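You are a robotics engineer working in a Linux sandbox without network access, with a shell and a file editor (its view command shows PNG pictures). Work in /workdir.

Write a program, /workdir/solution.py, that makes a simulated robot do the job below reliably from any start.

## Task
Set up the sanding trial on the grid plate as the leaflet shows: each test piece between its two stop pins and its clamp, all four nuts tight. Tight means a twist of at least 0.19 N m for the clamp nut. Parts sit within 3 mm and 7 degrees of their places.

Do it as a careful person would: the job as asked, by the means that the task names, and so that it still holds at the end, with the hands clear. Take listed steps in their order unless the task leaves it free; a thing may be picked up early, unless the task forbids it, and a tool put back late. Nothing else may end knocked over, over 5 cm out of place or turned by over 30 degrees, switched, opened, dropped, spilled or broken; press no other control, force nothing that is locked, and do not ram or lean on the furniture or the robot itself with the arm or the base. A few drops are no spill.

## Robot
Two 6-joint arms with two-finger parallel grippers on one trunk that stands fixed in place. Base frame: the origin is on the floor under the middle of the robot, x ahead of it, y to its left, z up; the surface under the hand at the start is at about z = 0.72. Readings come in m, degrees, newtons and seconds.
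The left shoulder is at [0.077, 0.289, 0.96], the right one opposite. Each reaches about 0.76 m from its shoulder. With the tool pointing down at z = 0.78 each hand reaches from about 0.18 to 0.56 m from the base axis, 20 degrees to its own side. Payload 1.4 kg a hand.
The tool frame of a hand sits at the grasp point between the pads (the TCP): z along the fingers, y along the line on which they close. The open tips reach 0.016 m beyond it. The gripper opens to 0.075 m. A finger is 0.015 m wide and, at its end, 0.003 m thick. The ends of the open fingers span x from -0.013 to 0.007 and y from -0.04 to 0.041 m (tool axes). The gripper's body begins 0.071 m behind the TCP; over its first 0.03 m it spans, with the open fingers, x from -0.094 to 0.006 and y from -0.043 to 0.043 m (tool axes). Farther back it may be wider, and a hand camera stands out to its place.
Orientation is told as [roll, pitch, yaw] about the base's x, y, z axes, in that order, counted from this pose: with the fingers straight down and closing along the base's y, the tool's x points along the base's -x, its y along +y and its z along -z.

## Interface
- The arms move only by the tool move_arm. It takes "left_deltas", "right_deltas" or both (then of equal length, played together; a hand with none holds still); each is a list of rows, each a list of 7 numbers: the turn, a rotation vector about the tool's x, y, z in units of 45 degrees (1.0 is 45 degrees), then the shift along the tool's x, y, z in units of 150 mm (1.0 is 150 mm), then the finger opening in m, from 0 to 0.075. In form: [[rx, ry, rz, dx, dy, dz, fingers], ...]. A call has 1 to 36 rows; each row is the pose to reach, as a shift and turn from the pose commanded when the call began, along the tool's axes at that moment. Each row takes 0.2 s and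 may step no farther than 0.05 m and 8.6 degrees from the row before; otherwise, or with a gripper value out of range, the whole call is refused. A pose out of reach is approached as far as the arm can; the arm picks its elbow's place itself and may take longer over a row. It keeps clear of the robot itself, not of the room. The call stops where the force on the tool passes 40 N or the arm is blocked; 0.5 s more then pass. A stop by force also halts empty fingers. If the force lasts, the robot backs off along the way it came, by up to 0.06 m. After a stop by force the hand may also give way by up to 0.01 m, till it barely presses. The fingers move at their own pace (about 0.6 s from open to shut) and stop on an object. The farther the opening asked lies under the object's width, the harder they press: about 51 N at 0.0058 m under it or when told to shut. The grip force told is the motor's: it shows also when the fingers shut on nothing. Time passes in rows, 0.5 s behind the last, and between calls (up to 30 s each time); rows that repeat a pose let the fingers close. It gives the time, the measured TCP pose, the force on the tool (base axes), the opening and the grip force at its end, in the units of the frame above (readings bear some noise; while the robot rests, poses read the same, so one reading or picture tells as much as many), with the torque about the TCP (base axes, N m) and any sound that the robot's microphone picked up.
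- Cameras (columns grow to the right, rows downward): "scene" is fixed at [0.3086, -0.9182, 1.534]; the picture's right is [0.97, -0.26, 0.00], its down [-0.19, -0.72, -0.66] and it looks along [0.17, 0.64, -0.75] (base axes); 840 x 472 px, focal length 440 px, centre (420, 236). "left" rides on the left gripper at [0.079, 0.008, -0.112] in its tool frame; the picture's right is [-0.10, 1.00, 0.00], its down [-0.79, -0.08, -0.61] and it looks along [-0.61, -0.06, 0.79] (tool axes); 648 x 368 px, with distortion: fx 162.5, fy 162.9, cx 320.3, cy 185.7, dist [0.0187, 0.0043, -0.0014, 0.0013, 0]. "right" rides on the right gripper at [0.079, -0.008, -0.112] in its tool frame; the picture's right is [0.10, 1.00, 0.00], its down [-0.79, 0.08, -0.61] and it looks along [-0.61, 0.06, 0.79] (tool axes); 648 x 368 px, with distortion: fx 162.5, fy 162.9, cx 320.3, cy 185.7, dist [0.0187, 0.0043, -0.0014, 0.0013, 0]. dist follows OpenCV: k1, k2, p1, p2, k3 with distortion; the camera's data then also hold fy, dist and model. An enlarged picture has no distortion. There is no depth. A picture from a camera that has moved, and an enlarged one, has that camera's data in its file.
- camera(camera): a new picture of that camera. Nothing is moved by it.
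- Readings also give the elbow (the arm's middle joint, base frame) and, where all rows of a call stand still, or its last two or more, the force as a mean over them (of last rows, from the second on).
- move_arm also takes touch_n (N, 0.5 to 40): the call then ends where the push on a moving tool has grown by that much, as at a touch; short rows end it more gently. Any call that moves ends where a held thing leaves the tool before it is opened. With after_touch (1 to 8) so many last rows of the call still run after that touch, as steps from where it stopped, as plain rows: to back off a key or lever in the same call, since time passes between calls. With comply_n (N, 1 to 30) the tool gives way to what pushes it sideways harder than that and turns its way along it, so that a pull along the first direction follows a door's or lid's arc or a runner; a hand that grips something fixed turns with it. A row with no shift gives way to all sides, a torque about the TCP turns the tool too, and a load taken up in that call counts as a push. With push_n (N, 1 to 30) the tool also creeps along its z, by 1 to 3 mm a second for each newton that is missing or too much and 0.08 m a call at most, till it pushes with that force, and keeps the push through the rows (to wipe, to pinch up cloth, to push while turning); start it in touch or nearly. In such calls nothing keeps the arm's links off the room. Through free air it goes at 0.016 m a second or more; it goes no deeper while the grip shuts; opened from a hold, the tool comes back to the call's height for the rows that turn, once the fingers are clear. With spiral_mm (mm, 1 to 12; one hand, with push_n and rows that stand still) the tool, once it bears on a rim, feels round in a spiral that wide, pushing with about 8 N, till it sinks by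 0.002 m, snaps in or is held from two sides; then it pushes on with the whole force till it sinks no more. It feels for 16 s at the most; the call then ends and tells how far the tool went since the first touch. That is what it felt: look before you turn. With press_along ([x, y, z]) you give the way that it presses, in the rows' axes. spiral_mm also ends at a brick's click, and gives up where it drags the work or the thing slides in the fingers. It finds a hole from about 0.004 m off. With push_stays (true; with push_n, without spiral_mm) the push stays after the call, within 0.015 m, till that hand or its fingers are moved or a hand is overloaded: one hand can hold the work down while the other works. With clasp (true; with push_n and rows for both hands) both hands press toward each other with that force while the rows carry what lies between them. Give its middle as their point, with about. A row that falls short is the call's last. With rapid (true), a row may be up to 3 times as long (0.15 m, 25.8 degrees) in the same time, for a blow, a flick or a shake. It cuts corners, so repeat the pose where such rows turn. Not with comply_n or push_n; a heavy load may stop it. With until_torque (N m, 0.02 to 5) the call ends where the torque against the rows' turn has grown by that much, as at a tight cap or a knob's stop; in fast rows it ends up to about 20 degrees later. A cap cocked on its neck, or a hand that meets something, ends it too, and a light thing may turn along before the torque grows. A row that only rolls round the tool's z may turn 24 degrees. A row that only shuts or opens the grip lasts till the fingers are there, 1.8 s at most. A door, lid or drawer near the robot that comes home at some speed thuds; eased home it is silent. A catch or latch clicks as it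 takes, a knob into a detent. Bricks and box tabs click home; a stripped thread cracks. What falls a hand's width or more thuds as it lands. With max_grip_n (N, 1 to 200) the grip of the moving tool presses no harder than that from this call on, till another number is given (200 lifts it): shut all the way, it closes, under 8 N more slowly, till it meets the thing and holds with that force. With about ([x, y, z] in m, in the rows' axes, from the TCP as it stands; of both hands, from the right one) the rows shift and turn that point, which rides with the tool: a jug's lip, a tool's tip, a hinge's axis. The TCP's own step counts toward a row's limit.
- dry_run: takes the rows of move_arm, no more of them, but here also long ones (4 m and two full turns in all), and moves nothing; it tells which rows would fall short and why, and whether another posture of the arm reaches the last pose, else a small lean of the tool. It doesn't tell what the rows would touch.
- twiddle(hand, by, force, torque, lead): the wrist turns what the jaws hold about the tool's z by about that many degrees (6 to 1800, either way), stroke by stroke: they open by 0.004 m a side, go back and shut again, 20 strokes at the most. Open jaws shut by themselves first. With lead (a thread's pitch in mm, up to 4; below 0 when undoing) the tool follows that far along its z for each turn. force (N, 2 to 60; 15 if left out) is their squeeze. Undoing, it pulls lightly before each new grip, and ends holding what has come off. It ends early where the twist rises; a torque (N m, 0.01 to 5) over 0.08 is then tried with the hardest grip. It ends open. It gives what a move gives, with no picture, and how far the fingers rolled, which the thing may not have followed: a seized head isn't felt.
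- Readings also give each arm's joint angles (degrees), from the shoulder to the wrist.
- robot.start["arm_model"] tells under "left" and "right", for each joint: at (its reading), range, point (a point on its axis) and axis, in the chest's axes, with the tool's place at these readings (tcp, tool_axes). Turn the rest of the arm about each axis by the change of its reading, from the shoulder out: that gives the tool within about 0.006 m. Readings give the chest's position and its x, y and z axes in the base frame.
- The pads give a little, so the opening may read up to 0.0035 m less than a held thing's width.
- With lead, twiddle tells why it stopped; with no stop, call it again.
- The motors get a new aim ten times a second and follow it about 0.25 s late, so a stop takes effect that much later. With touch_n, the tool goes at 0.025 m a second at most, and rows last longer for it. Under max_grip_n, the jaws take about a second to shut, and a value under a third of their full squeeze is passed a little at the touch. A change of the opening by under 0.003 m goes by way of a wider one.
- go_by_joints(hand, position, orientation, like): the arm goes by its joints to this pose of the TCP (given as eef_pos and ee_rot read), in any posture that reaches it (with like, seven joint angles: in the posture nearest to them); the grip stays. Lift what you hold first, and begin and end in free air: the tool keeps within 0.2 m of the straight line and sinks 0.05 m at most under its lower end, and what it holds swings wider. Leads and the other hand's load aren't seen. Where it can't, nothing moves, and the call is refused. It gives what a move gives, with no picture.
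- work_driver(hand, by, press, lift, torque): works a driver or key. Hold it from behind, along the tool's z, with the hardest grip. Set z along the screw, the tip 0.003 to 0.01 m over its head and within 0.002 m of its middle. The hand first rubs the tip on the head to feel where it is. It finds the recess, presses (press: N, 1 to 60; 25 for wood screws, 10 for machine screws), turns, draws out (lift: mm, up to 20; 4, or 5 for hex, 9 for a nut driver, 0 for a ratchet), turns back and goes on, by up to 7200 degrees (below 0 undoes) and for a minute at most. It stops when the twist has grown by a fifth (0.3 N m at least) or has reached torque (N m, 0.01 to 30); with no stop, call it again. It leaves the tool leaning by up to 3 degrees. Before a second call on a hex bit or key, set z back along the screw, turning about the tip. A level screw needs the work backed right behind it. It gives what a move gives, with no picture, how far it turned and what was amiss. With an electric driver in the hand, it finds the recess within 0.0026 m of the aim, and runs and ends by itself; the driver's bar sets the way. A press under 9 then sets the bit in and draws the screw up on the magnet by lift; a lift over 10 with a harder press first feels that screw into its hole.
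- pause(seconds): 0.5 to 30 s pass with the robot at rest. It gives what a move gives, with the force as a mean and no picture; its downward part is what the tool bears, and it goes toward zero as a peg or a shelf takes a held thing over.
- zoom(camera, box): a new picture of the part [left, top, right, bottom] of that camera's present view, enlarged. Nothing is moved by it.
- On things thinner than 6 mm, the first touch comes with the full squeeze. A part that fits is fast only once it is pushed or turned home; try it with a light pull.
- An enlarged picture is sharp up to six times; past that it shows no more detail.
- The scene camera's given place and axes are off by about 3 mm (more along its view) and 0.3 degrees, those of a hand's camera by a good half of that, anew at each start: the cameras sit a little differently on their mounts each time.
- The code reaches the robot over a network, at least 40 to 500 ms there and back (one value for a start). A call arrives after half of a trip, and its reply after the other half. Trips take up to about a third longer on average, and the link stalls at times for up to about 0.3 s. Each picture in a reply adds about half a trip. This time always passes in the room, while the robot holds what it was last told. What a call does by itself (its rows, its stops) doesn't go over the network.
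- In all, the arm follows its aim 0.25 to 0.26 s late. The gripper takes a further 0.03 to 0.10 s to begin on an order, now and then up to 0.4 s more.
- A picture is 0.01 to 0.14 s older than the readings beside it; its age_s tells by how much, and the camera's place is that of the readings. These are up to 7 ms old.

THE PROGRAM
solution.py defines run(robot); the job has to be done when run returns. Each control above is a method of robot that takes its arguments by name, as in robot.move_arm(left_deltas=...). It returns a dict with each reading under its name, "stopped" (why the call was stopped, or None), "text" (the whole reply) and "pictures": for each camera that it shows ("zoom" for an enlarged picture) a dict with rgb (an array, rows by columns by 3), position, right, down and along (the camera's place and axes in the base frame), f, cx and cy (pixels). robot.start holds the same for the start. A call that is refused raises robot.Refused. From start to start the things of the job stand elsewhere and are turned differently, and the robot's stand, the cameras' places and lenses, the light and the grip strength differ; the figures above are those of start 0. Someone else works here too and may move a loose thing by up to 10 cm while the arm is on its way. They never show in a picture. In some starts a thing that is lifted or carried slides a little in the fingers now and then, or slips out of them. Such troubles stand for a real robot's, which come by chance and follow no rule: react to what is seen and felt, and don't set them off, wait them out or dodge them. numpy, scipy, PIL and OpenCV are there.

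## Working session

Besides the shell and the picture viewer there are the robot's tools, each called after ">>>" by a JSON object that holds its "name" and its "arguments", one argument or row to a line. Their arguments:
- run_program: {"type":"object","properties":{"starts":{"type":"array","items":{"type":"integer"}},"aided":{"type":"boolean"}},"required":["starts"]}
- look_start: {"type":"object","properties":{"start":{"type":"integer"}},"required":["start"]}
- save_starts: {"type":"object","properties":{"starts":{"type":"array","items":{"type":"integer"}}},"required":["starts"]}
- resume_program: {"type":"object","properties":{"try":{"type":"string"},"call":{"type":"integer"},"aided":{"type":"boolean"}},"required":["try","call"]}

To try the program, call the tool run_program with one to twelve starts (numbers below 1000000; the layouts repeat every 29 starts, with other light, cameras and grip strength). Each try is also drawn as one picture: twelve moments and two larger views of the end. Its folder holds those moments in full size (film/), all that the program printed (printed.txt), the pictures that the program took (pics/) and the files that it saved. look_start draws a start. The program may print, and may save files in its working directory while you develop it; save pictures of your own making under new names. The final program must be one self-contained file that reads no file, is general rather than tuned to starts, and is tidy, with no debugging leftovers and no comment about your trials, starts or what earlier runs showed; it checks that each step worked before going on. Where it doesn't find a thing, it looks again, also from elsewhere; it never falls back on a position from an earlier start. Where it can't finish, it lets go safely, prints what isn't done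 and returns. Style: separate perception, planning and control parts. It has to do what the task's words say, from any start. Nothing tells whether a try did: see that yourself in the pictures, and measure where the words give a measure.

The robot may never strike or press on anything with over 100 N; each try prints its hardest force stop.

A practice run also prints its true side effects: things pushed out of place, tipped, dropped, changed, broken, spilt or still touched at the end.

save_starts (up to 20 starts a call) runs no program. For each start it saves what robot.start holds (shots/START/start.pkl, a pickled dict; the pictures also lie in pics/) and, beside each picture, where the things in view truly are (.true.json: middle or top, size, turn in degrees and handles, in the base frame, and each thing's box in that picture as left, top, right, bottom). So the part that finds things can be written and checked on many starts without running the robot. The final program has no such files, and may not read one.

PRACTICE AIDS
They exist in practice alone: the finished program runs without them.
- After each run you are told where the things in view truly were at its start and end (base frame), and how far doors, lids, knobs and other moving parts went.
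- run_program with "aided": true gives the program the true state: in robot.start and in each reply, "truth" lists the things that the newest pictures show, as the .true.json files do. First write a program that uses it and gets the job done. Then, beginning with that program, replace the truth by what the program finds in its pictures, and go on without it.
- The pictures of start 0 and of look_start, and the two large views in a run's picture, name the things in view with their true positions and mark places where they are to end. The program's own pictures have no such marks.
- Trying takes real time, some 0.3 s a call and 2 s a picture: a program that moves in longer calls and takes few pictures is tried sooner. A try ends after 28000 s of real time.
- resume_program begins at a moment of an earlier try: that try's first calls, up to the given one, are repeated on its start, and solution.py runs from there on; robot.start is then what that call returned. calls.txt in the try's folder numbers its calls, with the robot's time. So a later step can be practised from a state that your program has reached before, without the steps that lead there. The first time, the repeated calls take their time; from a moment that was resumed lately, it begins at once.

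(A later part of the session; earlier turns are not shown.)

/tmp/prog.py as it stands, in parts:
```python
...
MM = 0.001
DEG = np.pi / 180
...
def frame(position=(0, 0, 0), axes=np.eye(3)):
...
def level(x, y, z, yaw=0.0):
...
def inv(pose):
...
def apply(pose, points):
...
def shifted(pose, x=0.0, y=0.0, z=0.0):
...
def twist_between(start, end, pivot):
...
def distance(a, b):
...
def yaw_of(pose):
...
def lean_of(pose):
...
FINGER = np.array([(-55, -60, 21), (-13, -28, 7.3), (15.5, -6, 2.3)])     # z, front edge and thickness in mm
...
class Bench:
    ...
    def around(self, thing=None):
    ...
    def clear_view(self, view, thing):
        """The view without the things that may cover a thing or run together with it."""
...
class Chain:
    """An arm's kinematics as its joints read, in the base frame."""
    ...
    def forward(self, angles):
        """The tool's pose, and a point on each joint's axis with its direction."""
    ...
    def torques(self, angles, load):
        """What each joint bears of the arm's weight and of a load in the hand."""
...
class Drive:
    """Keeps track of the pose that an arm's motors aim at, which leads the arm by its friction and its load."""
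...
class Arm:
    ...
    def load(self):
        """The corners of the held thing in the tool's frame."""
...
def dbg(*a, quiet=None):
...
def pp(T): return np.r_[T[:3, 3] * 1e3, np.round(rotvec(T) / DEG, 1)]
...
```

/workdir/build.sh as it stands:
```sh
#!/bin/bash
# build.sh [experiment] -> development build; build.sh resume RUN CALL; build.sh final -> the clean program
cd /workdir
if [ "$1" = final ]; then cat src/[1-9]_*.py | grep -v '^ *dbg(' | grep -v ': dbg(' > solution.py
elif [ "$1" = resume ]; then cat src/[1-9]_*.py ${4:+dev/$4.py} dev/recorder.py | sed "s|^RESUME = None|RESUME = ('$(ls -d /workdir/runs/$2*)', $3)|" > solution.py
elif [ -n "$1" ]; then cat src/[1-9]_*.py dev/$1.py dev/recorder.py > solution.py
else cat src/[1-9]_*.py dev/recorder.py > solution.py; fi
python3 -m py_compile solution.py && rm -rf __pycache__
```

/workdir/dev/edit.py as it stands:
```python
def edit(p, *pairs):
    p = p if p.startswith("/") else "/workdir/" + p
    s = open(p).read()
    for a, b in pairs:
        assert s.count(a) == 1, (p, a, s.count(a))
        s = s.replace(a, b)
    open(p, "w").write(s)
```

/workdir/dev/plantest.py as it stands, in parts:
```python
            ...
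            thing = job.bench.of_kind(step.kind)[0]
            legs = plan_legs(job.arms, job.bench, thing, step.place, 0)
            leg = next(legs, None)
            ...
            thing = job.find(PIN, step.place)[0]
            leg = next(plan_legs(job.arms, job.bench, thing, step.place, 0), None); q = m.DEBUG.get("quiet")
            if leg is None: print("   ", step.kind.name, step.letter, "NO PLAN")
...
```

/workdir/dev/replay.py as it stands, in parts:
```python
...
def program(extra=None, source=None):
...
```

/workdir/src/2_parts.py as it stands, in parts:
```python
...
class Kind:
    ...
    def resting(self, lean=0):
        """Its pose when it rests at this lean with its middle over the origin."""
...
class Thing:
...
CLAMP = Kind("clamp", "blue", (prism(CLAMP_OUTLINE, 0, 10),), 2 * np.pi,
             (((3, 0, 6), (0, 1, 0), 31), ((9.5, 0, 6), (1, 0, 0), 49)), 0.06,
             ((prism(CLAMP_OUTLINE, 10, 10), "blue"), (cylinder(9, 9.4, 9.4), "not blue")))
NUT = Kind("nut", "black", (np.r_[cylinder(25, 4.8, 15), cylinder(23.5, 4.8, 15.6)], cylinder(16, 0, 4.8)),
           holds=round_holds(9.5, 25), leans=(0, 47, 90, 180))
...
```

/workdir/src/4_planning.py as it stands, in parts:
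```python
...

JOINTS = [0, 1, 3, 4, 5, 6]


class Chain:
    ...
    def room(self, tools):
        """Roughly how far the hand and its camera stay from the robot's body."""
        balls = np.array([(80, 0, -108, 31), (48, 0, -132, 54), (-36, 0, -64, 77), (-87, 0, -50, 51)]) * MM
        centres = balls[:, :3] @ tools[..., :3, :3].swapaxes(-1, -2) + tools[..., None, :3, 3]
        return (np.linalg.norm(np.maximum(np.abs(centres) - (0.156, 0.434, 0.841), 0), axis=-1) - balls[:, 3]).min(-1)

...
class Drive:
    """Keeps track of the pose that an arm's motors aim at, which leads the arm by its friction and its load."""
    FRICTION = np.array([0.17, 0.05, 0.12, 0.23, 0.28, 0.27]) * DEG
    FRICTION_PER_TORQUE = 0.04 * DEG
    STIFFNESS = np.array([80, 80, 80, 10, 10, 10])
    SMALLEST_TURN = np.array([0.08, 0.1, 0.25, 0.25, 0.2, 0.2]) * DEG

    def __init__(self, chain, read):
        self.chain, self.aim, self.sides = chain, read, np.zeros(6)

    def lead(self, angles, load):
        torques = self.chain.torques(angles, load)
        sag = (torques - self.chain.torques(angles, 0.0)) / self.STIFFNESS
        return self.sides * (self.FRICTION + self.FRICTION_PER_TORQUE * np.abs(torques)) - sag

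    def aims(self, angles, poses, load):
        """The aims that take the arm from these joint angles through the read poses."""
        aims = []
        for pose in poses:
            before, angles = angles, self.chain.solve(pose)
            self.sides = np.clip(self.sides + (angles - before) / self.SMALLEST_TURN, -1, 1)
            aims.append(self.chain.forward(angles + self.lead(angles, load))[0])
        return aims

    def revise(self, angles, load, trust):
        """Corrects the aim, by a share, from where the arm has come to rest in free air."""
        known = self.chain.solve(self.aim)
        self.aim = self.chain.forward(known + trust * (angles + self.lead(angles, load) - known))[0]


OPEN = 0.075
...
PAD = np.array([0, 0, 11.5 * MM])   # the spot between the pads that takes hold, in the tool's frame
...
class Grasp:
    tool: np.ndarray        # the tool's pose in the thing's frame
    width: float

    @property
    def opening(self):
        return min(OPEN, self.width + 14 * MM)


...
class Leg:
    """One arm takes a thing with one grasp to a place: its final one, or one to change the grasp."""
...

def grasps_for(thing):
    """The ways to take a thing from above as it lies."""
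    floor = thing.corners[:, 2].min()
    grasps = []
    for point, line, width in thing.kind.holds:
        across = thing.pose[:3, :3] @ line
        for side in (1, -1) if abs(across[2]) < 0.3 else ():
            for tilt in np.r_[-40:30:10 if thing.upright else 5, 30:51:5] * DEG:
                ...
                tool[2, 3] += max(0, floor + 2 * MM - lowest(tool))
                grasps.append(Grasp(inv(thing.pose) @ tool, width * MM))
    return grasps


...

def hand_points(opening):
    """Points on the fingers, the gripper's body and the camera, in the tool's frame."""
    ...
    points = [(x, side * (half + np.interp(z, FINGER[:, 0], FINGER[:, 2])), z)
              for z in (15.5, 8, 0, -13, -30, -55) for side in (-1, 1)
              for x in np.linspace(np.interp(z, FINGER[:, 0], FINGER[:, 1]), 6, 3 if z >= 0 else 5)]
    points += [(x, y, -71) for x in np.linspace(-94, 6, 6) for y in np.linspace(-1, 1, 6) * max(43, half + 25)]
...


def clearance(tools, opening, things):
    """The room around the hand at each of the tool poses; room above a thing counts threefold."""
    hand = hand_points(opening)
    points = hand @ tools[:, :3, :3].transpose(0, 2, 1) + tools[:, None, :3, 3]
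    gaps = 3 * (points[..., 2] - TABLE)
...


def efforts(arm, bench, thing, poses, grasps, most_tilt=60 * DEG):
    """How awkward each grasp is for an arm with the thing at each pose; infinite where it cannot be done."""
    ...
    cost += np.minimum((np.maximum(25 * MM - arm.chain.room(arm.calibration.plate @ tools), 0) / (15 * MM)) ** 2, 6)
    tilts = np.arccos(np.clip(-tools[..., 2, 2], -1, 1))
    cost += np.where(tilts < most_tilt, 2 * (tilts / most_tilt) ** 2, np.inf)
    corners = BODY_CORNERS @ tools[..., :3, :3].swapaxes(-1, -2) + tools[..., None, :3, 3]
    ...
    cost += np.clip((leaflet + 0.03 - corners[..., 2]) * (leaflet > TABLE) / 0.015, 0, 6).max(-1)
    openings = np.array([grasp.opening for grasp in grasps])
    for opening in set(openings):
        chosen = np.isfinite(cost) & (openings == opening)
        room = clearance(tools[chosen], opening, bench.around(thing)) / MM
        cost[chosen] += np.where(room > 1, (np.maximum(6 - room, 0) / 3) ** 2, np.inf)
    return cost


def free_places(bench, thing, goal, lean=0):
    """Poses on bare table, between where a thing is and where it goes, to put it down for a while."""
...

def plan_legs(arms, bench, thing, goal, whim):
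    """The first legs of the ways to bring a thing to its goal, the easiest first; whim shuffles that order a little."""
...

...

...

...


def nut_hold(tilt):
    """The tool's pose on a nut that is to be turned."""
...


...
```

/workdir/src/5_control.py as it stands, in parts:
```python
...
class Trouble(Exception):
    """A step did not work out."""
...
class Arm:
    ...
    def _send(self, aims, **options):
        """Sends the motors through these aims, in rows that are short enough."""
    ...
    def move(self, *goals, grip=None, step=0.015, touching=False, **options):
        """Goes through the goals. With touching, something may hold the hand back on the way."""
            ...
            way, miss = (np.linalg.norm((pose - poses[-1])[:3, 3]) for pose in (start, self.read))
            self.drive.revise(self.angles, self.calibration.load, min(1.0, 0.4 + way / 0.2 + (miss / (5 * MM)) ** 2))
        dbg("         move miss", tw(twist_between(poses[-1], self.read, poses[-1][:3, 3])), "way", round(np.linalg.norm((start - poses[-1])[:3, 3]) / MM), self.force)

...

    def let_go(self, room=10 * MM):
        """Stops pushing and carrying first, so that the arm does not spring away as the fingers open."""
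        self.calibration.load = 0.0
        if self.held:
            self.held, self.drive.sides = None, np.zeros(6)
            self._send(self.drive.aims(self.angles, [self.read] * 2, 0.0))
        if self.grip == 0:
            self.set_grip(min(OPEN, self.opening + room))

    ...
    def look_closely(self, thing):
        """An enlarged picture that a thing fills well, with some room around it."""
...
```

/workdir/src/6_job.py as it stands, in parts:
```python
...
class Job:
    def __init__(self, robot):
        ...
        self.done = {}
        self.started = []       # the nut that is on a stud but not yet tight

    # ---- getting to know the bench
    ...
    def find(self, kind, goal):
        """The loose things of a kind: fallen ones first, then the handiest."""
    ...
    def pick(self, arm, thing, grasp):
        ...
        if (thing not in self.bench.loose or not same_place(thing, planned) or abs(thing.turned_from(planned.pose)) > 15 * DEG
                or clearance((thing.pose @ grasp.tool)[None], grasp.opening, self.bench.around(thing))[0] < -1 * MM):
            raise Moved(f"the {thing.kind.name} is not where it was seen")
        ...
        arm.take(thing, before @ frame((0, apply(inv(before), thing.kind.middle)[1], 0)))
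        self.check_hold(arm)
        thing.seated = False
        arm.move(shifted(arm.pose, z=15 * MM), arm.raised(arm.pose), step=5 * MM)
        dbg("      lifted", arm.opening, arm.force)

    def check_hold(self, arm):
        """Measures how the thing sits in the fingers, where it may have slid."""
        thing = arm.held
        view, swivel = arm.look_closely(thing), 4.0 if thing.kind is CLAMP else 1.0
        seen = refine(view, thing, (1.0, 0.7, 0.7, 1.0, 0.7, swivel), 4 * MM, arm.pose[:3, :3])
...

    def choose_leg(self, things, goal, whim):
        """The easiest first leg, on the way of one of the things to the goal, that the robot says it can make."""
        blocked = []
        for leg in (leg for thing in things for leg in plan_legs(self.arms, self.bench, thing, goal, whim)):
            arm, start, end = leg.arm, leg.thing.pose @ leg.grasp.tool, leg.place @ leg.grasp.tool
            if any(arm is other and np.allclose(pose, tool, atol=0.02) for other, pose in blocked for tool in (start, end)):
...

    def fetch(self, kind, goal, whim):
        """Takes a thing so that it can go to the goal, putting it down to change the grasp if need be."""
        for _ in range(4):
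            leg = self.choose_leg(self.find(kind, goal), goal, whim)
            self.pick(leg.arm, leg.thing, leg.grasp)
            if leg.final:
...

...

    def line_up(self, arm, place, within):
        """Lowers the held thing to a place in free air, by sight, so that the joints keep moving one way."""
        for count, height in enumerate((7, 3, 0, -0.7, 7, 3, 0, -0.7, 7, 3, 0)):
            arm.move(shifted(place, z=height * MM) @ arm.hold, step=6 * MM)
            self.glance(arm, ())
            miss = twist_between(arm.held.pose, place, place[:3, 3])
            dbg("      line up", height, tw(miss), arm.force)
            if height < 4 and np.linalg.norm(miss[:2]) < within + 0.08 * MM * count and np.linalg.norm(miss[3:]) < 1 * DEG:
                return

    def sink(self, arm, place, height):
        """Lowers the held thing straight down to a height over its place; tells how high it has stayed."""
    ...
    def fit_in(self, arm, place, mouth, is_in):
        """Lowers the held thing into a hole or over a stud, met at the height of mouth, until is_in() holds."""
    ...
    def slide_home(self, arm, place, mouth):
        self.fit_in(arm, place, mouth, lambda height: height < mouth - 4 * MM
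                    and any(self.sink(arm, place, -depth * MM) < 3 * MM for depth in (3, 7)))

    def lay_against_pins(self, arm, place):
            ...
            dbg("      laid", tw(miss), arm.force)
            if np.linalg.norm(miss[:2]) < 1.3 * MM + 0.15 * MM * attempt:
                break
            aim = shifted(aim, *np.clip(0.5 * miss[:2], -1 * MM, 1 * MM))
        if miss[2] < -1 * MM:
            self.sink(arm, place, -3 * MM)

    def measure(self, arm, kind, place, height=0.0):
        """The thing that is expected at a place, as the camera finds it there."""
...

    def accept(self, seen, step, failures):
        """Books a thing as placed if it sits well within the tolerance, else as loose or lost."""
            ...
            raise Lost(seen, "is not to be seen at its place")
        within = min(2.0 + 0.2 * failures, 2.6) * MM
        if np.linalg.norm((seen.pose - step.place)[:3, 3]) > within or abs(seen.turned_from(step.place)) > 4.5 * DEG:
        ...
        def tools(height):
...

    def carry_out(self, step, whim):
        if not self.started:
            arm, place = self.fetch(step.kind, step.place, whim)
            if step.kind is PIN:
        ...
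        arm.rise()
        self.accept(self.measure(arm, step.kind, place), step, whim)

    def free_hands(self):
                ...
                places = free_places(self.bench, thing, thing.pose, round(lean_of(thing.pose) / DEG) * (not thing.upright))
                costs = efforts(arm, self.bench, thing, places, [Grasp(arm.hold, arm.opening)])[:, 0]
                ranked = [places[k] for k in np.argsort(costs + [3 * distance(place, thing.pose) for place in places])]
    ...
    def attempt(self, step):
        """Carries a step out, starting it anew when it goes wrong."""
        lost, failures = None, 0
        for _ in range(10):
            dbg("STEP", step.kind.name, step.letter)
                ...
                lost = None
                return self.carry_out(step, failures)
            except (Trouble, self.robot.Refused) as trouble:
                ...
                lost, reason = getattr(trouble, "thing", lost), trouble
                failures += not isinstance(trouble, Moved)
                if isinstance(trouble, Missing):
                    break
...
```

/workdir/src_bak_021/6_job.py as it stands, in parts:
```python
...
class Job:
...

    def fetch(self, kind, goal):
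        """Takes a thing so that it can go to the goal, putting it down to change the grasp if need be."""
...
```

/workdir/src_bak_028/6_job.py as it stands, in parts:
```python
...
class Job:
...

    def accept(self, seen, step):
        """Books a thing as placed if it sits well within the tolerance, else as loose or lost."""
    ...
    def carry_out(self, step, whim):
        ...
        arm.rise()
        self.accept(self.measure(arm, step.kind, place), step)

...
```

```bash
cd /workdir && cat dev/cmd.py; echo ------; cat dev/cm2.py; echo ------; cat dev/replay.py; echo -----; cat dev/moves.py
```

```text
"""Dead-reckons the commanded pose of recorded tries, in joint space."""
import sys; sys.path.insert(0,'/workdir/dev')
from replay import *
m = program()
from prog import *
def pose_of(r, side): return frame(r[side + "_eef_pos"], Rotation.from_euler("xyz", r[side + "_ee_rot"], degrees=True).as_matrix() @ tool_axes(0, 0))
for name in sys.argv[1:]:
    folder = glob.glob("/workdir/runs/" + name)[0]
    mv = {r['n']: r for r in pickle.load(open("/workdir/dev/mv_" + os.path.basename(folder) + ".pkl", "rb"))}
    it = records(folder + "/calls.pkl"); start = next(it)
    chains = {s: Chain(start["arm_model"][s], frame(start["chest position"], np.array(start["chest axes"]).T)) for s in ("left", "right")}
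    cmd = {s: pose_of(start, s) for s in chains}; q = {s: chains[s].solve(cmd[s]) for s in chains}; out = []; t = 0
    for n, (call, kw, r) in enumerate(it, 1):
        if call != "move_arm" or isinstance(r, str): continue
        s = "left" if "left_deltas" in kw else "right"; rows = np.array(kw[s + "_deltas"])
        poses = np.array([cmd[s]] + [cmd[s] @ frame(row[3:6] * 0.15, rot(row[:3] * 45 * DEG)) for row in rows])
        cs = chains[s].solve(poses); read = pose_of(r, s); after = chains[s].solve(read)
        info = mv.get(n, {})
        out.append(dict(n=n, side=s, cs=cs, before=q[s], after=after, stopped=r["stopped"], touching=info.get("touching", True), inmove=info.get("inmove"), load=info.get("load", 0), torques=info.get("torques"), t=r["time_s"], target=info.get("target"), joints=np.array(r[s + "_joint angles"]), xyz=read[:3, 3]))
        q[s] = after; cmd[s] = read if r["stopped"] else poses[-1]
    pickle.dump(out, open("/workdir/dev/cm_" + os.path.basename(folder) + ".pkl", "wb"))
------
import pickle, glob, numpy as np, sys
np.set_printoptions(precision=2, suppress=True, linewidth=200)
D = np.pi/180
R = pickle.load(open(sorted(glob.glob('/workdir/runs/*/exp.pkl'))[-1],'rb'))
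for p in sorted({r[0] for r in R}):
    for mode in dict.fromkeys(r[1] for r in R):
        rows=[r for r in R if r[0]==p and r[1]==mode][1:]
        e=np.array([r[3]-r[5] for r in rows])/D; w=np.array([r[3]-r[4] for r in rows])/D
        b=[];F=[];sd=[]
        for j in range(5):
            x = w[:,j]-e[:,j].mean()
            best=min(((np.std(e[:,j]-np.clip(x,-abs(f),abs(f))*np.sign(f)),f) for f in np.arange(-0.6,1.0,0.02)))
            sd.append(best[0]);F.append(best[1]);b.append(e[:,j].mean())
        print(p,mode.ljust(8),'bias',np.array(b),'F',np.array(F),'res',np.array(sd),'raw',e.std(0)[:5],'xyz',np.array([r[6] for r in rows]).std(0)*1e3)
------
"""Replays a recorded try against the present source, offline."""
import pickle, sys, cv2, numpy as np, glob, os
def unpack(o):
    if isinstance(o, dict):
        return {k: (cv2.imdecode(np.frombuffer(v[1], np.uint8), cv2.IMREAD_COLOR) if k == "rgb" else unpack(v)) for k, v in o.items()}
    return o
def records(path):
    with open(path, "rb") as f:
        while True:
            try: yield pickle.load(f)
            except EOFError: return
class End(BaseException): pass
class Refused(Exception): pass
class Replay:
    Refused = Refused
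    def __init__(self, folder, debug, stop=None, hook=None):
        self.it = records(folder + "/calls.pkl"); self.start = unpack(next(self.it)); self.n = 0; self.debug = debug; self.stop = stop
        self.pics = {}; self.hook = hook
    def __getattr__(self, name):
        def call(**kw):
            if self.stop is not None and self.n >= self.stop: raise End("stop")
            try: n, k, r = next(self.it)
            except StopIteration: raise End("end of record")
            self.n += 1; self.debug["n"] = self.n
            if n != name: raise End(f"call {self.n}: recorded {n}, now {name}")
            if isinstance(r, str): raise Refused(r)
            r = unpack(r); self.debug["t"] = r.get("time_s", self.debug["t"]); self.debug["last"] = r
            return r
        return call
def program(extra=None, source=None):
    text = open(source).read() if source else "".join(open(f).read() for f in sorted(glob.glob("/workdir/src/[1-9]_*.py")) + ([f"/workdir/dev/{extra}.py"] if extra else []) + ["/workdir/dev/recorder.py"])
    open("/tmp/prog.py", "w").write(text)
    import types
    m = types.ModuleType("prog"); sys.modules["prog"] = m
    exec(compile(text, "/tmp/prog.py", "exec"), m.__dict__)
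    return m
def rgb_of(view): return np.clip(np.exp(view.log) - 6, 0, 255).astype(np.uint8)
def draw(view, solids, im=None, k=1, colour=(255, 0, 255), gamma=1.0):
    if im is None:
        im = cv2.resize((255 * (rgb_of(view) / 255.) ** gamma).astype(np.uint8), None, fx=k, fy=k, interpolation=cv2.INTER_CUBIC)
    for s in solids:
        p = np.clip((view.pixels(s) + 0.5) * k - 0.5, -5000, 5000)
        cv2.polylines(im, [cv2.convexHull(np.round(p * 16).astype(np.int32))], True, colour, 1, cv2.LINE_AA, shift=4)
    return im
def sheet(ims, cols, name):
    h = max(i.shape[0] for i in ims); w = max(i.shape[1] for i in ims)
    out = np.zeros((h * -(-len(ims) // cols), w * cols, 3), np.uint8)
    for n, i in enumerate(ims): out[n // cols * h:n // cols * h + i.shape[0], n % cols * w:n % cols * w + i.shape[1]] = i
    cv2.imwrite(f"/workdir/pics/{name}.png", out[:, :, ::-1])
if __name__ == "__main__":
    m = program()
    try: m._run(Replay(sys.argv[1], m.DEBUG))
    except End as e: print("END", e)
-----
"""Collects every move of a recorded try: joint targets, results and sides."""
import sys; sys.path.insert(0,'/workdir/dev')
from replay import *
import io, contextlib
for folder in sys.argv[1:]:
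    folder = glob.glob("/workdir/runs/" + folder)[0]
    m = program(source=folder + "/solution.py"); m.DEBUG["out"] = open("/tmp/show.txt", "w")
    rows = []; send = m.Arm._send; move = m.Arm.move; state = {}
    def move2(self, *g, touching=False, **k):
        state.update(touching=touching, inmove=True, sides=self.drive.sides.copy())
        try: return move(self, *g, touching=touching, **k)
        finally: state["inmove"] = False
    aims0 = m.Drive.aims
    def aims2(self, angles, poses, load):
        state["target"] = self.chain.solve(poses[-1]); return aims0(self, angles, poses, load)
    def send2(self, aims, **k):
        before, aim0, read0 = self.angles.copy(), self.chain.solve(self.drive.aim), self.read.copy()
        try: send(self, aims, **k)
        finally:
            rows.append(dict(n=m.DEBUG["n"], side=self.side, before=before, after=self.angles.copy(), aim0=aim0, aim=self.chain.solve(aims[-1]), target=state.get("target"),
                 inmove=state.get("inmove"), touching=state.get("touching"), s0=state.get("sides"), s1=self.drive.sides.copy(), load=self.calibration.load,
                 torques=self.chain.torques(self.angles, self.calibration.load), read0=read0, read=self.read.copy(), grip=self.grip, force=self.force, rows=len(aims), stopped=m.DEBUG["last"]["stopped"]))
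    m.Arm._send, m.Arm.move, m.Drive.aims = send2, move2, aims2
    with contextlib.redirect_stdout(io.StringIO()):
        try: m._run(Replay(folder, m.DEBUG))
        except End as e: print(e, file=sys.stderr)
    pickle.dump(rows, open("/workdir/dev/mv_" + os.path.basename(folder) + ".pkl", "wb")); print(folder, len(rows))
```

```bash
cd /workdir && cat > dev/cm3.py <<'EOF'
"""Fits the present drive scheme's parameters as a predictor on recorded moves."""
import sys; sys.path.insert(0,'/workdir/dev')
from replay import *
from scipy.optimize import minimize
m = program(); np.set_printoptions(precision=3, suppress=True, linewidth=200)
from prog import *
start = pickle.load(open('/workdir/shots/0/start.pkl', 'rb'))
chains = {s: Chain(start["arm_model"][s], frame(start["chest position"], np.array(start["chest axes"]).T)) for s in ("left", "right")}
seqs = []
for f in sorted(glob.glob('/workdir/dev/cm_0*.pkl')):
    R = pickle.load(open(f, 'rb'))
    for s in chains:
        S = [r for r in R if r['side'] == s]
        for r in S:
            ch = chains[s]; r['tq'] = ch.torques(r['after'], r['load']); r['tq0'] = ch.torques(r['after'], 0.0)
            pose, pts, ax = ch.forward(r['after']); r['J'] = np.cross(ax, pose[:3, 3] - pts).T
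            r['way'] = np.linalg.norm((ch.forward(r['before'])[0] - pose)[:3, 3])
            r['free'] = bool(r['inmove']) and not r['touching'] and not r['stopped']
        seqs.append(S)
def predict(P, S):
    F0, F1, K, KL, g0, g1, soft = P
    b = np.zeros(6); out = []
    for r in S:
        F = (F0 + F1 * np.abs(r['tq'])) * DEG
        off = b - (K * r['tq0'] + KL * (r['tq'] - r['tq0'])) * DEG
        q = r['before'].copy()
        for c in r['cs'][1:]: q = np.clip(q, c - off - F, c - off + F)
        side = np.tanh((q - r['before']) / (np.abs(soft) * DEG + 1e-9))
        err = r['after'] - q
        if r['free']:
            moved = np.abs(r['after'] - r['before']) > 0.03 * DEG
            b = b - np.minimum(1, g0 + g1 * r['way'] / 0.2) * err
            out.append((r, err))
    return out
def score(P, show=False):
    O = [o for S in seqs for o in predict(P, S) if o[0]['way'] < 0.02]
    E = np.array([o[1] for o in O]) / DEG; X = np.array([o[0]['J'] @ o[1] for o in O]) / MM
    if show:
        A = np.array([o[0]['J'] @ (o[0]['after'] - o[0]['target']) for o in O]) / MM
        print(len(O), "pred: joint mad", np.median(np.abs(E), 0), "xyz mean abs", np.abs(X).mean(0), "p90", np.percentile(np.abs(X), 90, 0))
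        print("   actual: joint mad", np.median(np.abs([o[0]['after'] - o[0]['target'] for o in O]), 0) / DEG, "xyz mean abs", np.abs(A).mean(0), "p90", np.percentile(np.abs(A), 90, 0))
    return np.abs(E).clip(0, 0.6).mean(0)
P = np.array([Drive.FRICTION / DEG, [0.04] * 6, [0] * 6, 1 / Drive.STIFFNESS / DEG, [0.4] * 6, [1.0] * 6, [0.1] * 6], float)
best = score(P, True)
steps = np.array([0.05, 0.02, 0.05, 0.2, 0.15, 0.4])[:, None] * np.ones(6); steps[1:4, 3:] *= 4
for it in range(7):
    for k in range(6):
        for sign in (1, -1):
            Q = P.copy(); Q[k] += sign * steps[k]; Q[[0, 4, 5]] = np.maximum(Q[[0, 4, 5]], 0)
            s = score(Q); better = s < best - 1e-5
            P[:, better] = Q[:, better]; best = np.minimum(best, s)
    if it >= 3: steps *= 0.6
    print(it, best, flush=True)
print(P); score(P, True)
EOF
time python3 dev/cm3.py
```

```text
1160 pred: joint mad [0.076 0.137 0.198 0.207 0.088 0.111] xyz mean abs [1.072 0.781 1.311] p90 [2.383 1.724 3.061]
   actual: joint mad [0.072 0.141 0.212 0.21  0.084 0.108] xyz mean abs [1.078 0.806 1.329] p90 [2.431 1.683 3.277]
0 [0.09  0.185 0.228 0.25  0.111 0.125]
1 [0.09  0.183 0.228 0.248 0.11  0.118]
2 [0.09  0.182 0.228 0.248 0.109 0.117]
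3 [0.09  0.182 0.227 0.248 0.109 0.117]
4 [0.089 0.182 0.226 0.247 0.109 0.117]
5 [0.089 0.182 0.226 0.247 0.108 0.117]
6 [0.089 0.182 0.226 0.247 0.108 0.117]
[[ 0.143  0.038  0.058  0.257  0.212  0.17 ]
 [ 0.04   0.04   0.02  -0.12  -0.074 -0.04 ]
 [ 0.     0.057 -0.212 -0.4   -1.035  0.   ]
 [ 0.716 -0.004  1.351  8.61   2.242  5.73 ]
 [ 0.31   0.4    0.432  0.368  0.7    0.218]
 [ 2.104  0.2    0.36   0.344  0.     0.   ]
 [ 0.1    0.1    0.1    0.1    0.1    0.1  ]]
1160 pred: joint mad [0.07  0.133 0.173 0.205 0.083 0.094] xyz mean abs [0.921 0.67  1.207] p90 [1.937 1.425 2.707]
   actual: joint mad [0.072 0.141 0.212 0.21  0.084 0.108] xyz mean abs [1.078 0.806 1.329] p90 [2.431 1.683 3.277]
real	0m12.179s
user	0m12.026s
sys	0m0.118s
```

```bash
cd /workdir && cp -r src src_bak_031 && cat > /tmp/e1.py <<'EOF'
import sys; sys.path.insert(0, '/workdir/dev')
from edit import edit
edit('src/2_parts.py',
 ("""             (((3, 0, 6), (0, 1, 0), 31), ((9.5, 0, 6), (1, 0, 0), 49)), 0.06,
""", """             (((-7, 0, 6), (0, 1, 0), 27), ((3, 0, 6), (0, 1, 0), 31), ((26, 0, 6), (0, 1, 0), 36),
              ((9.5, 0, 6), (1, 0, 0), 49)), 0.06,
"""))
edit('src/4_planning.py',
 ("""JOINTS = [0, 1, 3, 4, 5, 6]
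""", """JOINTS = [0, 1, 3, 4, 5, 6]
TRUNK = np.array([0.156, 0.434, 0.841])     # how far the robot's body reaches ahead, aside and up
"""),
 ("np.abs(centres) - (0.156, 0.434, 0.841), 0)", "np.abs(centres) - TRUNK, 0)"),
 ("""    FRICTION = np.array([0.17, 0.05, 0.12, 0.23, 0.28, 0.27]) * DEG
    FRICTION_PER_TORQUE = 0.04 * DEG
""", """    FRICTION = np.array([0.15, 0.04, 0.06, 0.22, 0.21, 0.18]) * DEG
    FRICTION_PER_TORQUE = np.array([0, 0.04, 0.025, 0, 0, 0]) * DEG
"""),
 ("""    width: float

    @property
    def opening(self):
        return min(OPEN, self.width + 14 * MM)
""", """    width: float
    opening: float
"""),
 ("""def grasps_for(thing):
    \"\"\"The ways to take a thing from above as it lies.\"\"\"
""", """def grasps_for(thing, slack):
    \"\"\"The ways to take a thing from above as it lies, with the fingers so much wider than it.\"\"\"
"""),
 ("grasps.append(Grasp(inv(thing.pose) @ tool, width * MM))", "grasps.append(Grasp(inv(thing.pose) @ tool, width * MM, min(OPEN, width * MM + slack)))"),
 ("for z in (15.5, 8, 0, -13, -30, -55) for side", "for z in (15.5, 8, 0, -6, -13, -18, -24, -30, -38, -46, -55) for side"),
 ("3 if z >= 0 else 5)]", "3 if z >= 0 else 4)]"),
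 ("""    tilts = np.arccos(np.clip(-tools[..., 2, 2], -1, 1))
""", """    eyes = (arm.calibration.plate @ tools @ arm.mount)[..., :2, 3]
    cost += 6 * (np.abs(eyes) < TRUNK[:2] + 12 * MM).all(-1)
    cost += [(np.linalg.norm((apply(grasp.tool, PAD) - thing.kind.middle)[:2]) / (25 * MM)) ** 2 for grasp in grasps]
    tilts = np.arccos(np.clip(-tools[..., 2, 2], -1, 1))
"""),
)
s = open('/workdir/src/4_planning.py').read()
a, b = s.index("def plan_legs("), s.index("def nut_hold(")
s = s[:a] + '''def plan_legs(arms, bench, thing, goal, slack, tried):
    """The first legs of the ways to bring a thing to its goal: the easiest first, and those like a tried one later."""
    kind, grasps = thing.kind, grasps_for(thing, slack)
    goals = [goal @ level(0, 0, 0, yaw) for yaw in np.arange(0, 2 * np.pi - 1e-6, kind.symmetry or 15 * DEG)]

    def costs_at(places, grasps, most_tilt=60 * DEG):
        return np.array([efforts(arm, bench, thing, places, grasps, most_tilt) for arm in arms])

    def fitting(grasps):
        return costs_at(goals, grasps, (25 if kind in (NUT, CLAMP) else 60) * DEG)

    def likeness(grasp, other):
        return np.exp(-np.sum((twist_between(other.tool, grasp.tool, np.zeros(3))[3:] / (15 * DEG)) ** 2))

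    def ranked(costs, places, finals):
        for index in np.argsort(costs, axis=None)[:150]:
            a, p, g = np.unravel_index(index, costs.shape)
            if np.isfinite(costs[a, p, g]):
                dbg(quiet=("      leg", arms[a].side, "final" if p < finals else pp(places[p]), "cost", round(costs[a, p, g], 1), "tilts", [round(np.arctan2(-T[2, 0], -T[2, 2]) / DEG) for T in (thing.pose @ grasps[g].tool, places[p] @ grasps[g].tool)], "yaws", round(yaw_of(thing.pose @ grasps[g].tool) / DEG), round(yaw_of(places[p] @ grasps[g].tool) / DEG), "width", round(grasps[g].width / MM), round(grasps[g].opening / MM)))
                yield Leg(arms[a], thing, grasps[g], places[p], p < finals)

    if not grasps:
        return
    take = costs_at([thing.pose], grasps) + [[[1.2 * sum(likeness(grasp, leg.grasp) for leg in tried if leg.arm is arm)
                                               for grasp in grasps]] for arm in arms]
    usable = np.isfinite(take).any((0, 1))
    grasps, take = [grasp for grasp, kept in zip(grasps, usable) if kept], take[..., usable]
    if not grasps:
        return
    direct = take + fitting(grasps)
    easy = direct < (np.inf if thing.seated else 4)
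    yield from ranked(np.where(easy, direct, np.inf), goals, len(goals))
    costs, places = [np.where(easy, np.inf, direct)], list(goals)
    for lean in [lean for lean in kind.leans if lean <= max(lean_of(thing.pose) / DEG + 20, kind.leans[0])]:
        spots = free_places(bench, thing, goal, lean)
        next_grasps = grasps_for(Thing(kind, kind.resting(lean)), slack)
        fit = fitting(next_grasps).min(1, keepdims=True)
        usable = np.isfinite(fit).any((0, 1))
        onward = np.full(len(spots), 15 + lean / 10)
        if usable.any():
            rest = costs_at(spots, [grasp for grasp, kept in zip(next_grasps, usable) if kept])
            onward = np.minimum(onward, (rest + fit[..., usable]).min((0, 2)))
        way = np.array([distance(spot, thing.pose) + distance(spot, goal) for spot in spots]) - distance(thing.pose, goal)
        costs.append(take + costs_at(spots, grasps) + (onward + 3 + 5 * way)[:, None])
        places += spots
    yield from ranked(np.concatenate(costs, 1), places, len(goals))


''' + s[b:]
open('/workdir/src/4_planning.py', 'w').write(s)

edit('src/5_control.py',
 ("min(1.0, 0.4 + way / 0.2 + (miss / (5 * MM)) ** 2))", "min(1.0, 0.35 + way / 0.3 + (miss / (10 * MM)) ** 2))"),
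 ('''    def let_go(self, room=10 * MM):
        """Stops pushing and carrying first, so that the arm does not spring away as the fingers open."""
        self.calibration.load = 0.0
        if self.held:
            self.held, self.drive.sides = None, np.zeros(6)
            self._send(self.drive.aims(self.angles, [self.read] * 2, 0.0))
''', '''    def let_go(self, room=10 * MM, push=0.0):
        """Stops bearing down and carrying first, so that the arm does not spring away as the fingers open."""
        self.calibration.load = 0.0
        if self.held:
            self.held, self.drive.sides = None, np.zeros(6)
            rest = self.read @ inv(self.pose) @ shifted(self.pose, x=push)
            self._send(self.drive.aims(self.angles, [rest] * 2, 0.0))
'''))

edit('src/6_job.py',
 ("""        self.started = []       # the nut that is on a stud but not yet tight
""", """        self.tried = []         # the legs that were begun for the present step
        self.started = []       # the nut that is on a stud but not yet tight
"""),
 ("view, swivel = arm.look_closely(thing), 4.0 if", "view, swivel = self.bench.clear_view(arm.look_closely(thing), thing), 4.0 if"),
 ("def choose_leg(self, things, goal, whim):", "def choose_leg(self, things, goal):"),
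 ("""        for leg in (leg for thing in things for leg in plan_legs(self.arms, self.bench, thing, goal, whim)):
""", """        for leg in (leg for slack in (14 * MM, 7 * MM) for thing in things
                    for leg in plan_legs(self.arms, self.bench, thing, goal, slack, self.tried)):
"""),
 ("def fetch(self, kind, goal, whim):", "def fetch(self, kind, goal):"),
 ("""            leg = self.choose_leg(self.find(kind, goal), goal, whim)
""", """            leg = self.choose_leg(self.find(kind, goal), goal)
            self.tried.append(leg)
"""),
 ('''    def line_up(self, arm, place, within):
        """Lowers the held thing to a place in free air, by sight, so that the joints keep moving one way."""
        for count, height in enumerate((7, 3, 0, -0.7, 7, 3, 0, -0.7, 7, 3, 0)):
            arm.move(shifted(place, z=height * MM) @ arm.hold, step=6 * MM)
''', '''    def line_up(self, arm, place, within):
        """Lowers the held thing to a place in free air, by sight, so that the joints keep moving one way.

        A clamp comes from behind, so as not to land on its test piece.
        """
        back = 3.5 * MM * (arm.held.kind is CLAMP)
        for count, height in enumerate((7, 3, 0, -0.7, 7, 3, 0, -0.7, 7, 3, 0)):
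            arm.move(shifted(place, x=-back * (height > 0), z=height * MM) @ arm.hold, step=6 * MM)
'''),
 ('''            self.check_hold(arm)
        raise Trouble(f"the {arm.held.kind.name} does not go into its place")
''', '''            self.check_hold(arm)
            if clearance((place @ arm.hold)[None], arm.opening, self.bench.around())[0] < -1.5 * MM:
                break
        raise Trouble(f"the {arm.held.kind.name} does not go into its place")
'''),
 ('''        self.fit_in(arm, place, mouth, lambda height: height < mouth - 4 * MM
                    and any(self.sink(arm, place, -depth * MM) < 3 * MM for depth in (3, 7)))
''', '''        def is_in(height):
            for depth in (3, 7):
                if 2 * MM < height < mouth - 4 * MM:
                    height = self.sink(arm, place, -depth * MM)
            return height < mouth - 8.5 * MM

        self.fit_in(arm, place, mouth, is_in)
'''),
 ('''            if np.linalg.norm(miss[:2]) < 1.3 * MM + 0.15 * MM * attempt:
                break
            aim = shifted(aim, *np.clip(0.5 * miss[:2], -1 * MM, 1 * MM))
        if miss[2] < -1 * MM:
            self.sink(arm, place, -3 * MM)
''', '''            if np.linalg.norm(miss[:2] * (0.5, 1)) < 1.2 * MM + 0.15 * MM * attempt and miss[2] > -5 * MM:
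                break
            aim = shifted(aim, *np.clip(0.5 * miss[:2], -1 * MM, 1 * MM))
        if miss[2] < -1 * MM:
            self.sink(arm, place, -3 * MM)
        arm.let_go(push=max(miss[0], 0) + 3 * MM)
'''),
 ("def carry_out(self, step, whim):", "def carry_out(self, step):"),
 ("self.fetch(step.kind, step.place, whim)", "self.fetch(step.kind, step.place)"),
 ("self.accept(self.measure(arm, step.kind, place), step, whim)", "self.accept(self.measure(arm, step.kind, place), step)"),
 ("def accept(self, seen, step, failures):", "def accept(self, seen, step):"),
 ("within = min(2.0 + 0.2 * failures, 2.6) * MM", "within = min(1.9 + 0.15 * len(self.tried), 2.6) * MM"),
 ("[Grasp(arm.hold, arm.opening)]", "[Grasp(arm.hold, arm.opening, arm.opening + 10 * MM)]"),
 ("""        lost, failures = None, 0
""", """        lost, self.tried = None, []
"""),
 ("return self.carry_out(step, failures)", "return self.carry_out(step)"),
 ("""                failures += not isinstance(trouble, Moved)
""", ""),
)
edit('dev/plantest.py', ("legs = plan_legs(job.arms, job.bench, thing, step.place, 0)", "legs = plan_legs(job.arms, job.bench, thing, step.place, 0.014, [])"),
 ("plan_legs(job.arms, job.bench, thing, step.place, 0), None)", "plan_legs(job.arms, job.bench, thing, step.place, 0.014, []), None)"))
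EOF
python3 /tmp/e1.py && ./build.sh && time python3 dev/plantest.py 2>&1 | cut -c1-170 | grep -v "^    nut"
```

```text
0 plate [ 416. -200.  736.    0.    0.    0.]
1 plate [ 416. -248.  736.    0.    0.    0.]
2 plate [ 468. -200.  736.    0.    0.    0.]
    brass test piece C right final cost 4.3 tilts [40, 40] yaws 30 90 width 36 50
3 plate [ 460. -192.  736.    0.    0.    0.]
4 plate [ 416. -304.  736.    0.    0.    0.]
5 plate [ 464. -160.  736.    0.    0.    0.]
    brass test piece C left [ -20.  260.  -16.   -0.   -0. -120.] cost 5.5 tilts [30, 30] yaws -57 -30 width 36 50
    lacquered test piece D left [-60. 240. -16.   0.   0.  60.] cost 3.4 tilts [0, 0] yaws -66 -30 width 68 75
6 plate [ 412. -256.  736.    0.    0.    0.]
7 plate [360. -96. 736.   0.   0.   0.]
    clamp A right final cost 4.7 tilts [-20, -20] yaws -23 0 width 36 50
8 plate [ 372. -152.  736.    0.    0.    0.]
    primed test piece B left [-100.  260.  -16.   -0.   -0.  -90.] cost 3.6 tilts [-20, -20] yaws 14 -90 width 50 64
9 plate [ 420. -196.  736.    0.    0.    0.]
    brass test piece C left [-20. 260. -16.   0.   0. -30.] cost 5.0 tilts [30, 30] yaws -16 -30 width 50 64
10 plate [ 460. -152.  736.    0.    0.    0.]
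    brass test piece C left final cost 4.2 tilts [40, 40] yaws -68 -90 width 36 50
    lacquered test piece D left [  0. 240. -16.   0.   0.  60.] cost 3.6 tilts [0, 0] yaws -72 -30 width 68 75
11 plate [ 368. -252.  736.    0.    0.    0.]
12 plate [ 360. -104.  736.    0.    0.    0.]
    primed test piece B left [-80. 260. -16.   0.   0. -30.] cost 3.5 tilts [-20, -20] yaws 6 -30 width 50 64
    clamp A right final cost 4.1 tilts [-20, -20] yaws -14 0 width 36 50
13 plate [ 316. -156.  736.    0.    0.    0.]
    lacquered test piece D left [  60.  260.  -16.   -0.   -0. -120.] cost 3.3 tilts [0, 0] yaws -20 -30 width 68 75
    clamp A right final cost 6.1 tilts [-20, -20] yaws -16 0 width 36 50
14 plate [ 356. -296.  736.    0.    0.    0.]
real	0m45.917s
user	0m45.642s
sys	0m0.444s
```

```bash
cd /workdir && cat > /tmp/e2.py <<'EOF'
import sys; sys.path.insert(0, '/workdir/dev')
from edit import edit
s = open('/workdir/src/4_planning.py').read()
a, b = s.index("def hand_points("), s.index("    points = hand @ tools")
s = s[:a] + '''def hand_points(width, opening):
    """Points on the fingers, both shut on a width and open, the gripper's body and the camera, in the tool's frame."""
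    points = []
    for z in (15.5, 8, 0, -6, -13, -18, -24, -30, -38, -46, -55):
        front, thickness = (np.interp(z, FINGER[:, 0], FINGER[:, k]) for k in (1, 2))
        for side in (-1, 1):
            points += [(x, side * (opening / 2 / MM + thickness), z) for x in np.linspace(front, 6, 3 if z >= 0 else 4)]
            points += [(x, side * width / 2 / MM, z) for x in (front, 6)]
    points += [(x, y, -71) for x in np.linspace(-94, 6, 6) for y in np.linspace(-1, 1, 6) * max(43, opening / 2 / MM + 25)]
    points += [(x, y, z) for x, z in ((69, -120), (89, -104), (103, -122)) for y in (-21, 0, 21)]
    return np.array(points) * MM


def clearance(tools, width, opening, things):
    """The room around the hand at each of the tool poses; room above a thing counts threefold."""
    hand = hand_points(width, opening)
''' + s[b:]
open('/workdir/src/4_planning.py', 'w').write(s)
edit('src/4_planning.py',
 ("""    openings = np.array([grasp.opening for grasp in grasps])
    for opening in set(openings):
        chosen = np.isfinite(cost) & (openings == opening)
        room = clearance(tools[chosen], opening, bench.around(thing)) / MM
""", """    for width, opening in {(grasp.width, grasp.opening) for grasp in grasps}:
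        chosen = np.isfinite(cost) & [grasp.width == width for grasp in grasps]
        room = clearance(tools[chosen], width, opening, bench.around(thing)) / MM
"""))
edit('src/6_job.py',
 ("clearance((thing.pose @ grasp.tool)[None], grasp.opening, self.bench.around(thing))", "clearance((thing.pose @ grasp.tool)[None], grasp.width, grasp.opening, self.bench.around(thing))"),
 ("clearance((place @ arm.hold)[None], arm.opening, self.bench.around())", "clearance((place @ arm.hold)[None], arm.opening, arm.opening, self.bench.around())"))
EOF
python3 /tmp/e2.py && ./build.sh && time python3 dev/plantest.py v 2>&1 | cut -c1-170 | grep -E "plate|clamp|NO PLAN"
```

```text
0 plate [ 416. -200.  736.    0.    0.    0.]
    clamp A right final cost 0.2 tilts [0, 0] yaws 5 0 width 31 45
    clamp B right final cost 0.8 tilts [0, 0] yaws -155 0 width 31 45
    clamp C right final cost 0.1 tilts [0, 0] yaws -9 0 width 31 45
    clamp D right final cost 0.1 tilts [0, 0] yaws -4 0 width 31 45
1 plate [ 416. -248.  736.    0.    0.    0.]
    clamp A right final cost 0.2 tilts [0, 0] yaws -66 0 width 31 45
    clamp B right final cost 0.3 tilts [0, 0] yaws -131 0 width 31 45
    clamp C right final cost 0.2 tilts [0, 0] yaws 19 0 width 31 45
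    clamp D right final cost 0.3 tilts [0, 0] yaws -116 0 width 31 45
2 plate [ 468. -200.  736.    0.    0.    0.]
    clamp A right final cost 0.2 tilts [0, 0] yaws 2 0 width 31 45
    clamp B right final cost 0.1 tilts [0, 0] yaws -17 0 width 31 45
    clamp C right final cost 0.1 tilts [0, 0] yaws -5 0 width 31 45
    clamp D right final cost 0.5 tilts [10, 10] yaws 1 0 width 31 45
3 plate [ 460. -192.  736.    0.    0.    0.]
    clamp A right final cost 0.2 tilts [0, 0] yaws 23 0 width 31 45
    clamp B right final cost 0.2 tilts [0, 0] yaws -13 0 width 31 45
    clamp C right final cost 0.3 tilts [0, 0] yaws -95 0 width 31 45
    clamp D right final cost 0.1 tilts [0, 0] yaws -5 0 width 31 45
4 plate [ 416. -304.  736.    0.    0.    0.]
    clamp A right final cost 0.2 tilts [0, 0] yaws -87 0 width 31 45
    clamp B right final cost 0.3 tilts [0, 0] yaws 10 0 width 31 45
    clamp C right final cost 0.2 tilts [0, 0] yaws 7 0 width 31 45
    clamp D right final cost 0.3 tilts [0, 0] yaws 14 0 width 31 45
5 plate [ 464. -160.  736.    0.    0.    0.]
    clamp A right final cost 0.2 tilts [0, 0] yaws 9 0 width 31 45
    clamp B right final cost 0.1 tilts [0, 0] yaws -33 0 width 31 45
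    clamp C right final cost 0.1 tilts [0, 0] yaws 1 0 width 31 45
    clamp D right final cost 0.2 tilts [0, 0] yaws 24 0 width 31 45
6 plate [ 412. -256.  736.    0.    0.    0.]
    clamp A right [-164.42   32.34  -16.      0.      0.     60.  ] cost 3.8 tilts [-10, -10] yaws -82 -30 width 49 63
    clamp B right final cost 0.2 tilts [0, 0] yaws 18 0 width 31 45
    clamp C right final cost 0.1 tilts [0, 0] yaws -1 0 width 31 45
    clamp D right final cost 0.1 tilts [0, 0] yaws -14 0 width 31 45
7 plate [360. -96. 736.   0.   0.   0.]
    clamp A right [ -68.85 -240.    -16.      0.      0.      0.  ] cost 4.7 tilts [-30, -30] yaws -23 0 width 31 45
    clamp B right final cost 1.4 tilts [0, 0] yaws 16 0 width 31 45
    clamp C right final cost 0.2 tilts [0, 0] yaws 21 0 width 31 45
    clamp D right final cost 1.4 tilts [0, 0] yaws 81 0 width 31 45
8 plate [ 372. -152.  736.    0.    0.    0.]
    clamp A right [-104.42 -232.34  -16.      0.      0.    -60.  ] cost 4.3 tilts [-20, -20] yaws -1 -60 width 31 45
    clamp B right final cost 0.2 tilts [0, 0] yaws -68 0 width 31 45
    clamp C right final cost 0.1 tilts [0, 0] yaws 9 0 width 31 45
    clamp D right final cost 0.1 tilts [0, 0] yaws -11 0 width 31 45
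9 plate [ 420. -196.  736.    0.    0.    0.]
    clamp A right final cost 1.3 tilts [-10, -10] yaws -26 0 width 27 41
    clamp B right final cost 0.3 tilts [0, 0] yaws 14 0 width 31 45
    clamp C right final cost 0.1 tilts [0, 0] yaws -24 0 width 31 45
    clamp D right final cost 0.1 tilts [0, 0] yaws -8 0 width 31 45
10 plate [ 460. -152.  736.    0.    0.    0.]
    clamp A right final cost 0.2 tilts [0, 0] yaws -24 0 width 31 45
    clamp B right final cost 0.2 tilts [0, 0] yaws 23 0 width 31 45
    clamp C right final cost 0.2 tilts [0, 0] yaws 29 0 width 31 45
    clamp D right final cost 0.4 tilts [0, 0] yaws 78 0 width 31 45
11 plate [ 368. -252.  736.    0.    0.    0.]
    clamp A right final cost 0.2 tilts [0, 0] yaws -20 0 width 31 45
    clamp B right final cost 0.3 tilts [0, 0] yaws 17 0 width 31 45
    clamp C right final cost 0.1 tilts [0, 0] yaws -15 0 width 31 45
    clamp D right final cost 0.2 tilts [0, 0] yaws -4 0 width 31 45
12 plate [ 360. -104.  736.    0.    0.    0.]
    clamp A right [-104.42 -272.34  -16.      0.      0.    -60.  ] cost 5.1 tilts [-30, -30] yaws -14 -60 width 31 45
    clamp B right final cost 1.7 tilts [-10, -10] yaws 4 0 width 27 41
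    clamp C right final cost 0.2 tilts [0, 0] yaws 6 0 width 31 45
    clamp D right final cost 0.4 tilts [0, 0] yaws 88 0 width 31 45
13 plate [ 316. -156.  736.    0.    0.    0.]
    clamp A right [ -64.42 -252.34  -16.      0.      0.    -60.  ] cost 8.1 tilts [-30, -30] yaws -16 -60 width 36 50
    clamp B right final cost 2.8 tilts [-10, -10] yaws -4 0 width 27 41
    clamp C right final cost 2.6 tilts [-10, -10] yaws 5 0 width 27 41
    clamp D right final cost 2.7 tilts [-10, -10] yaws 14 0 width 27 41
14 plate [ 356. -296.  736.    0.    0.    0.]
    clamp A right final cost 0.4 tilts [0, 0] yaws 4 0 width 31 45
    clamp B right final cost 0.3 tilts [0, 0] yaws -60 0 width 31 45
    clamp C right final cost 0.3 tilts [0, 0] yaws -29 0 width 31 45
    clamp D right final cost 0.4 tilts [0, 0] yaws 4 0 width 31 45
real	0m57.167s
user	0m57.195s
sys	0m0.604s
```

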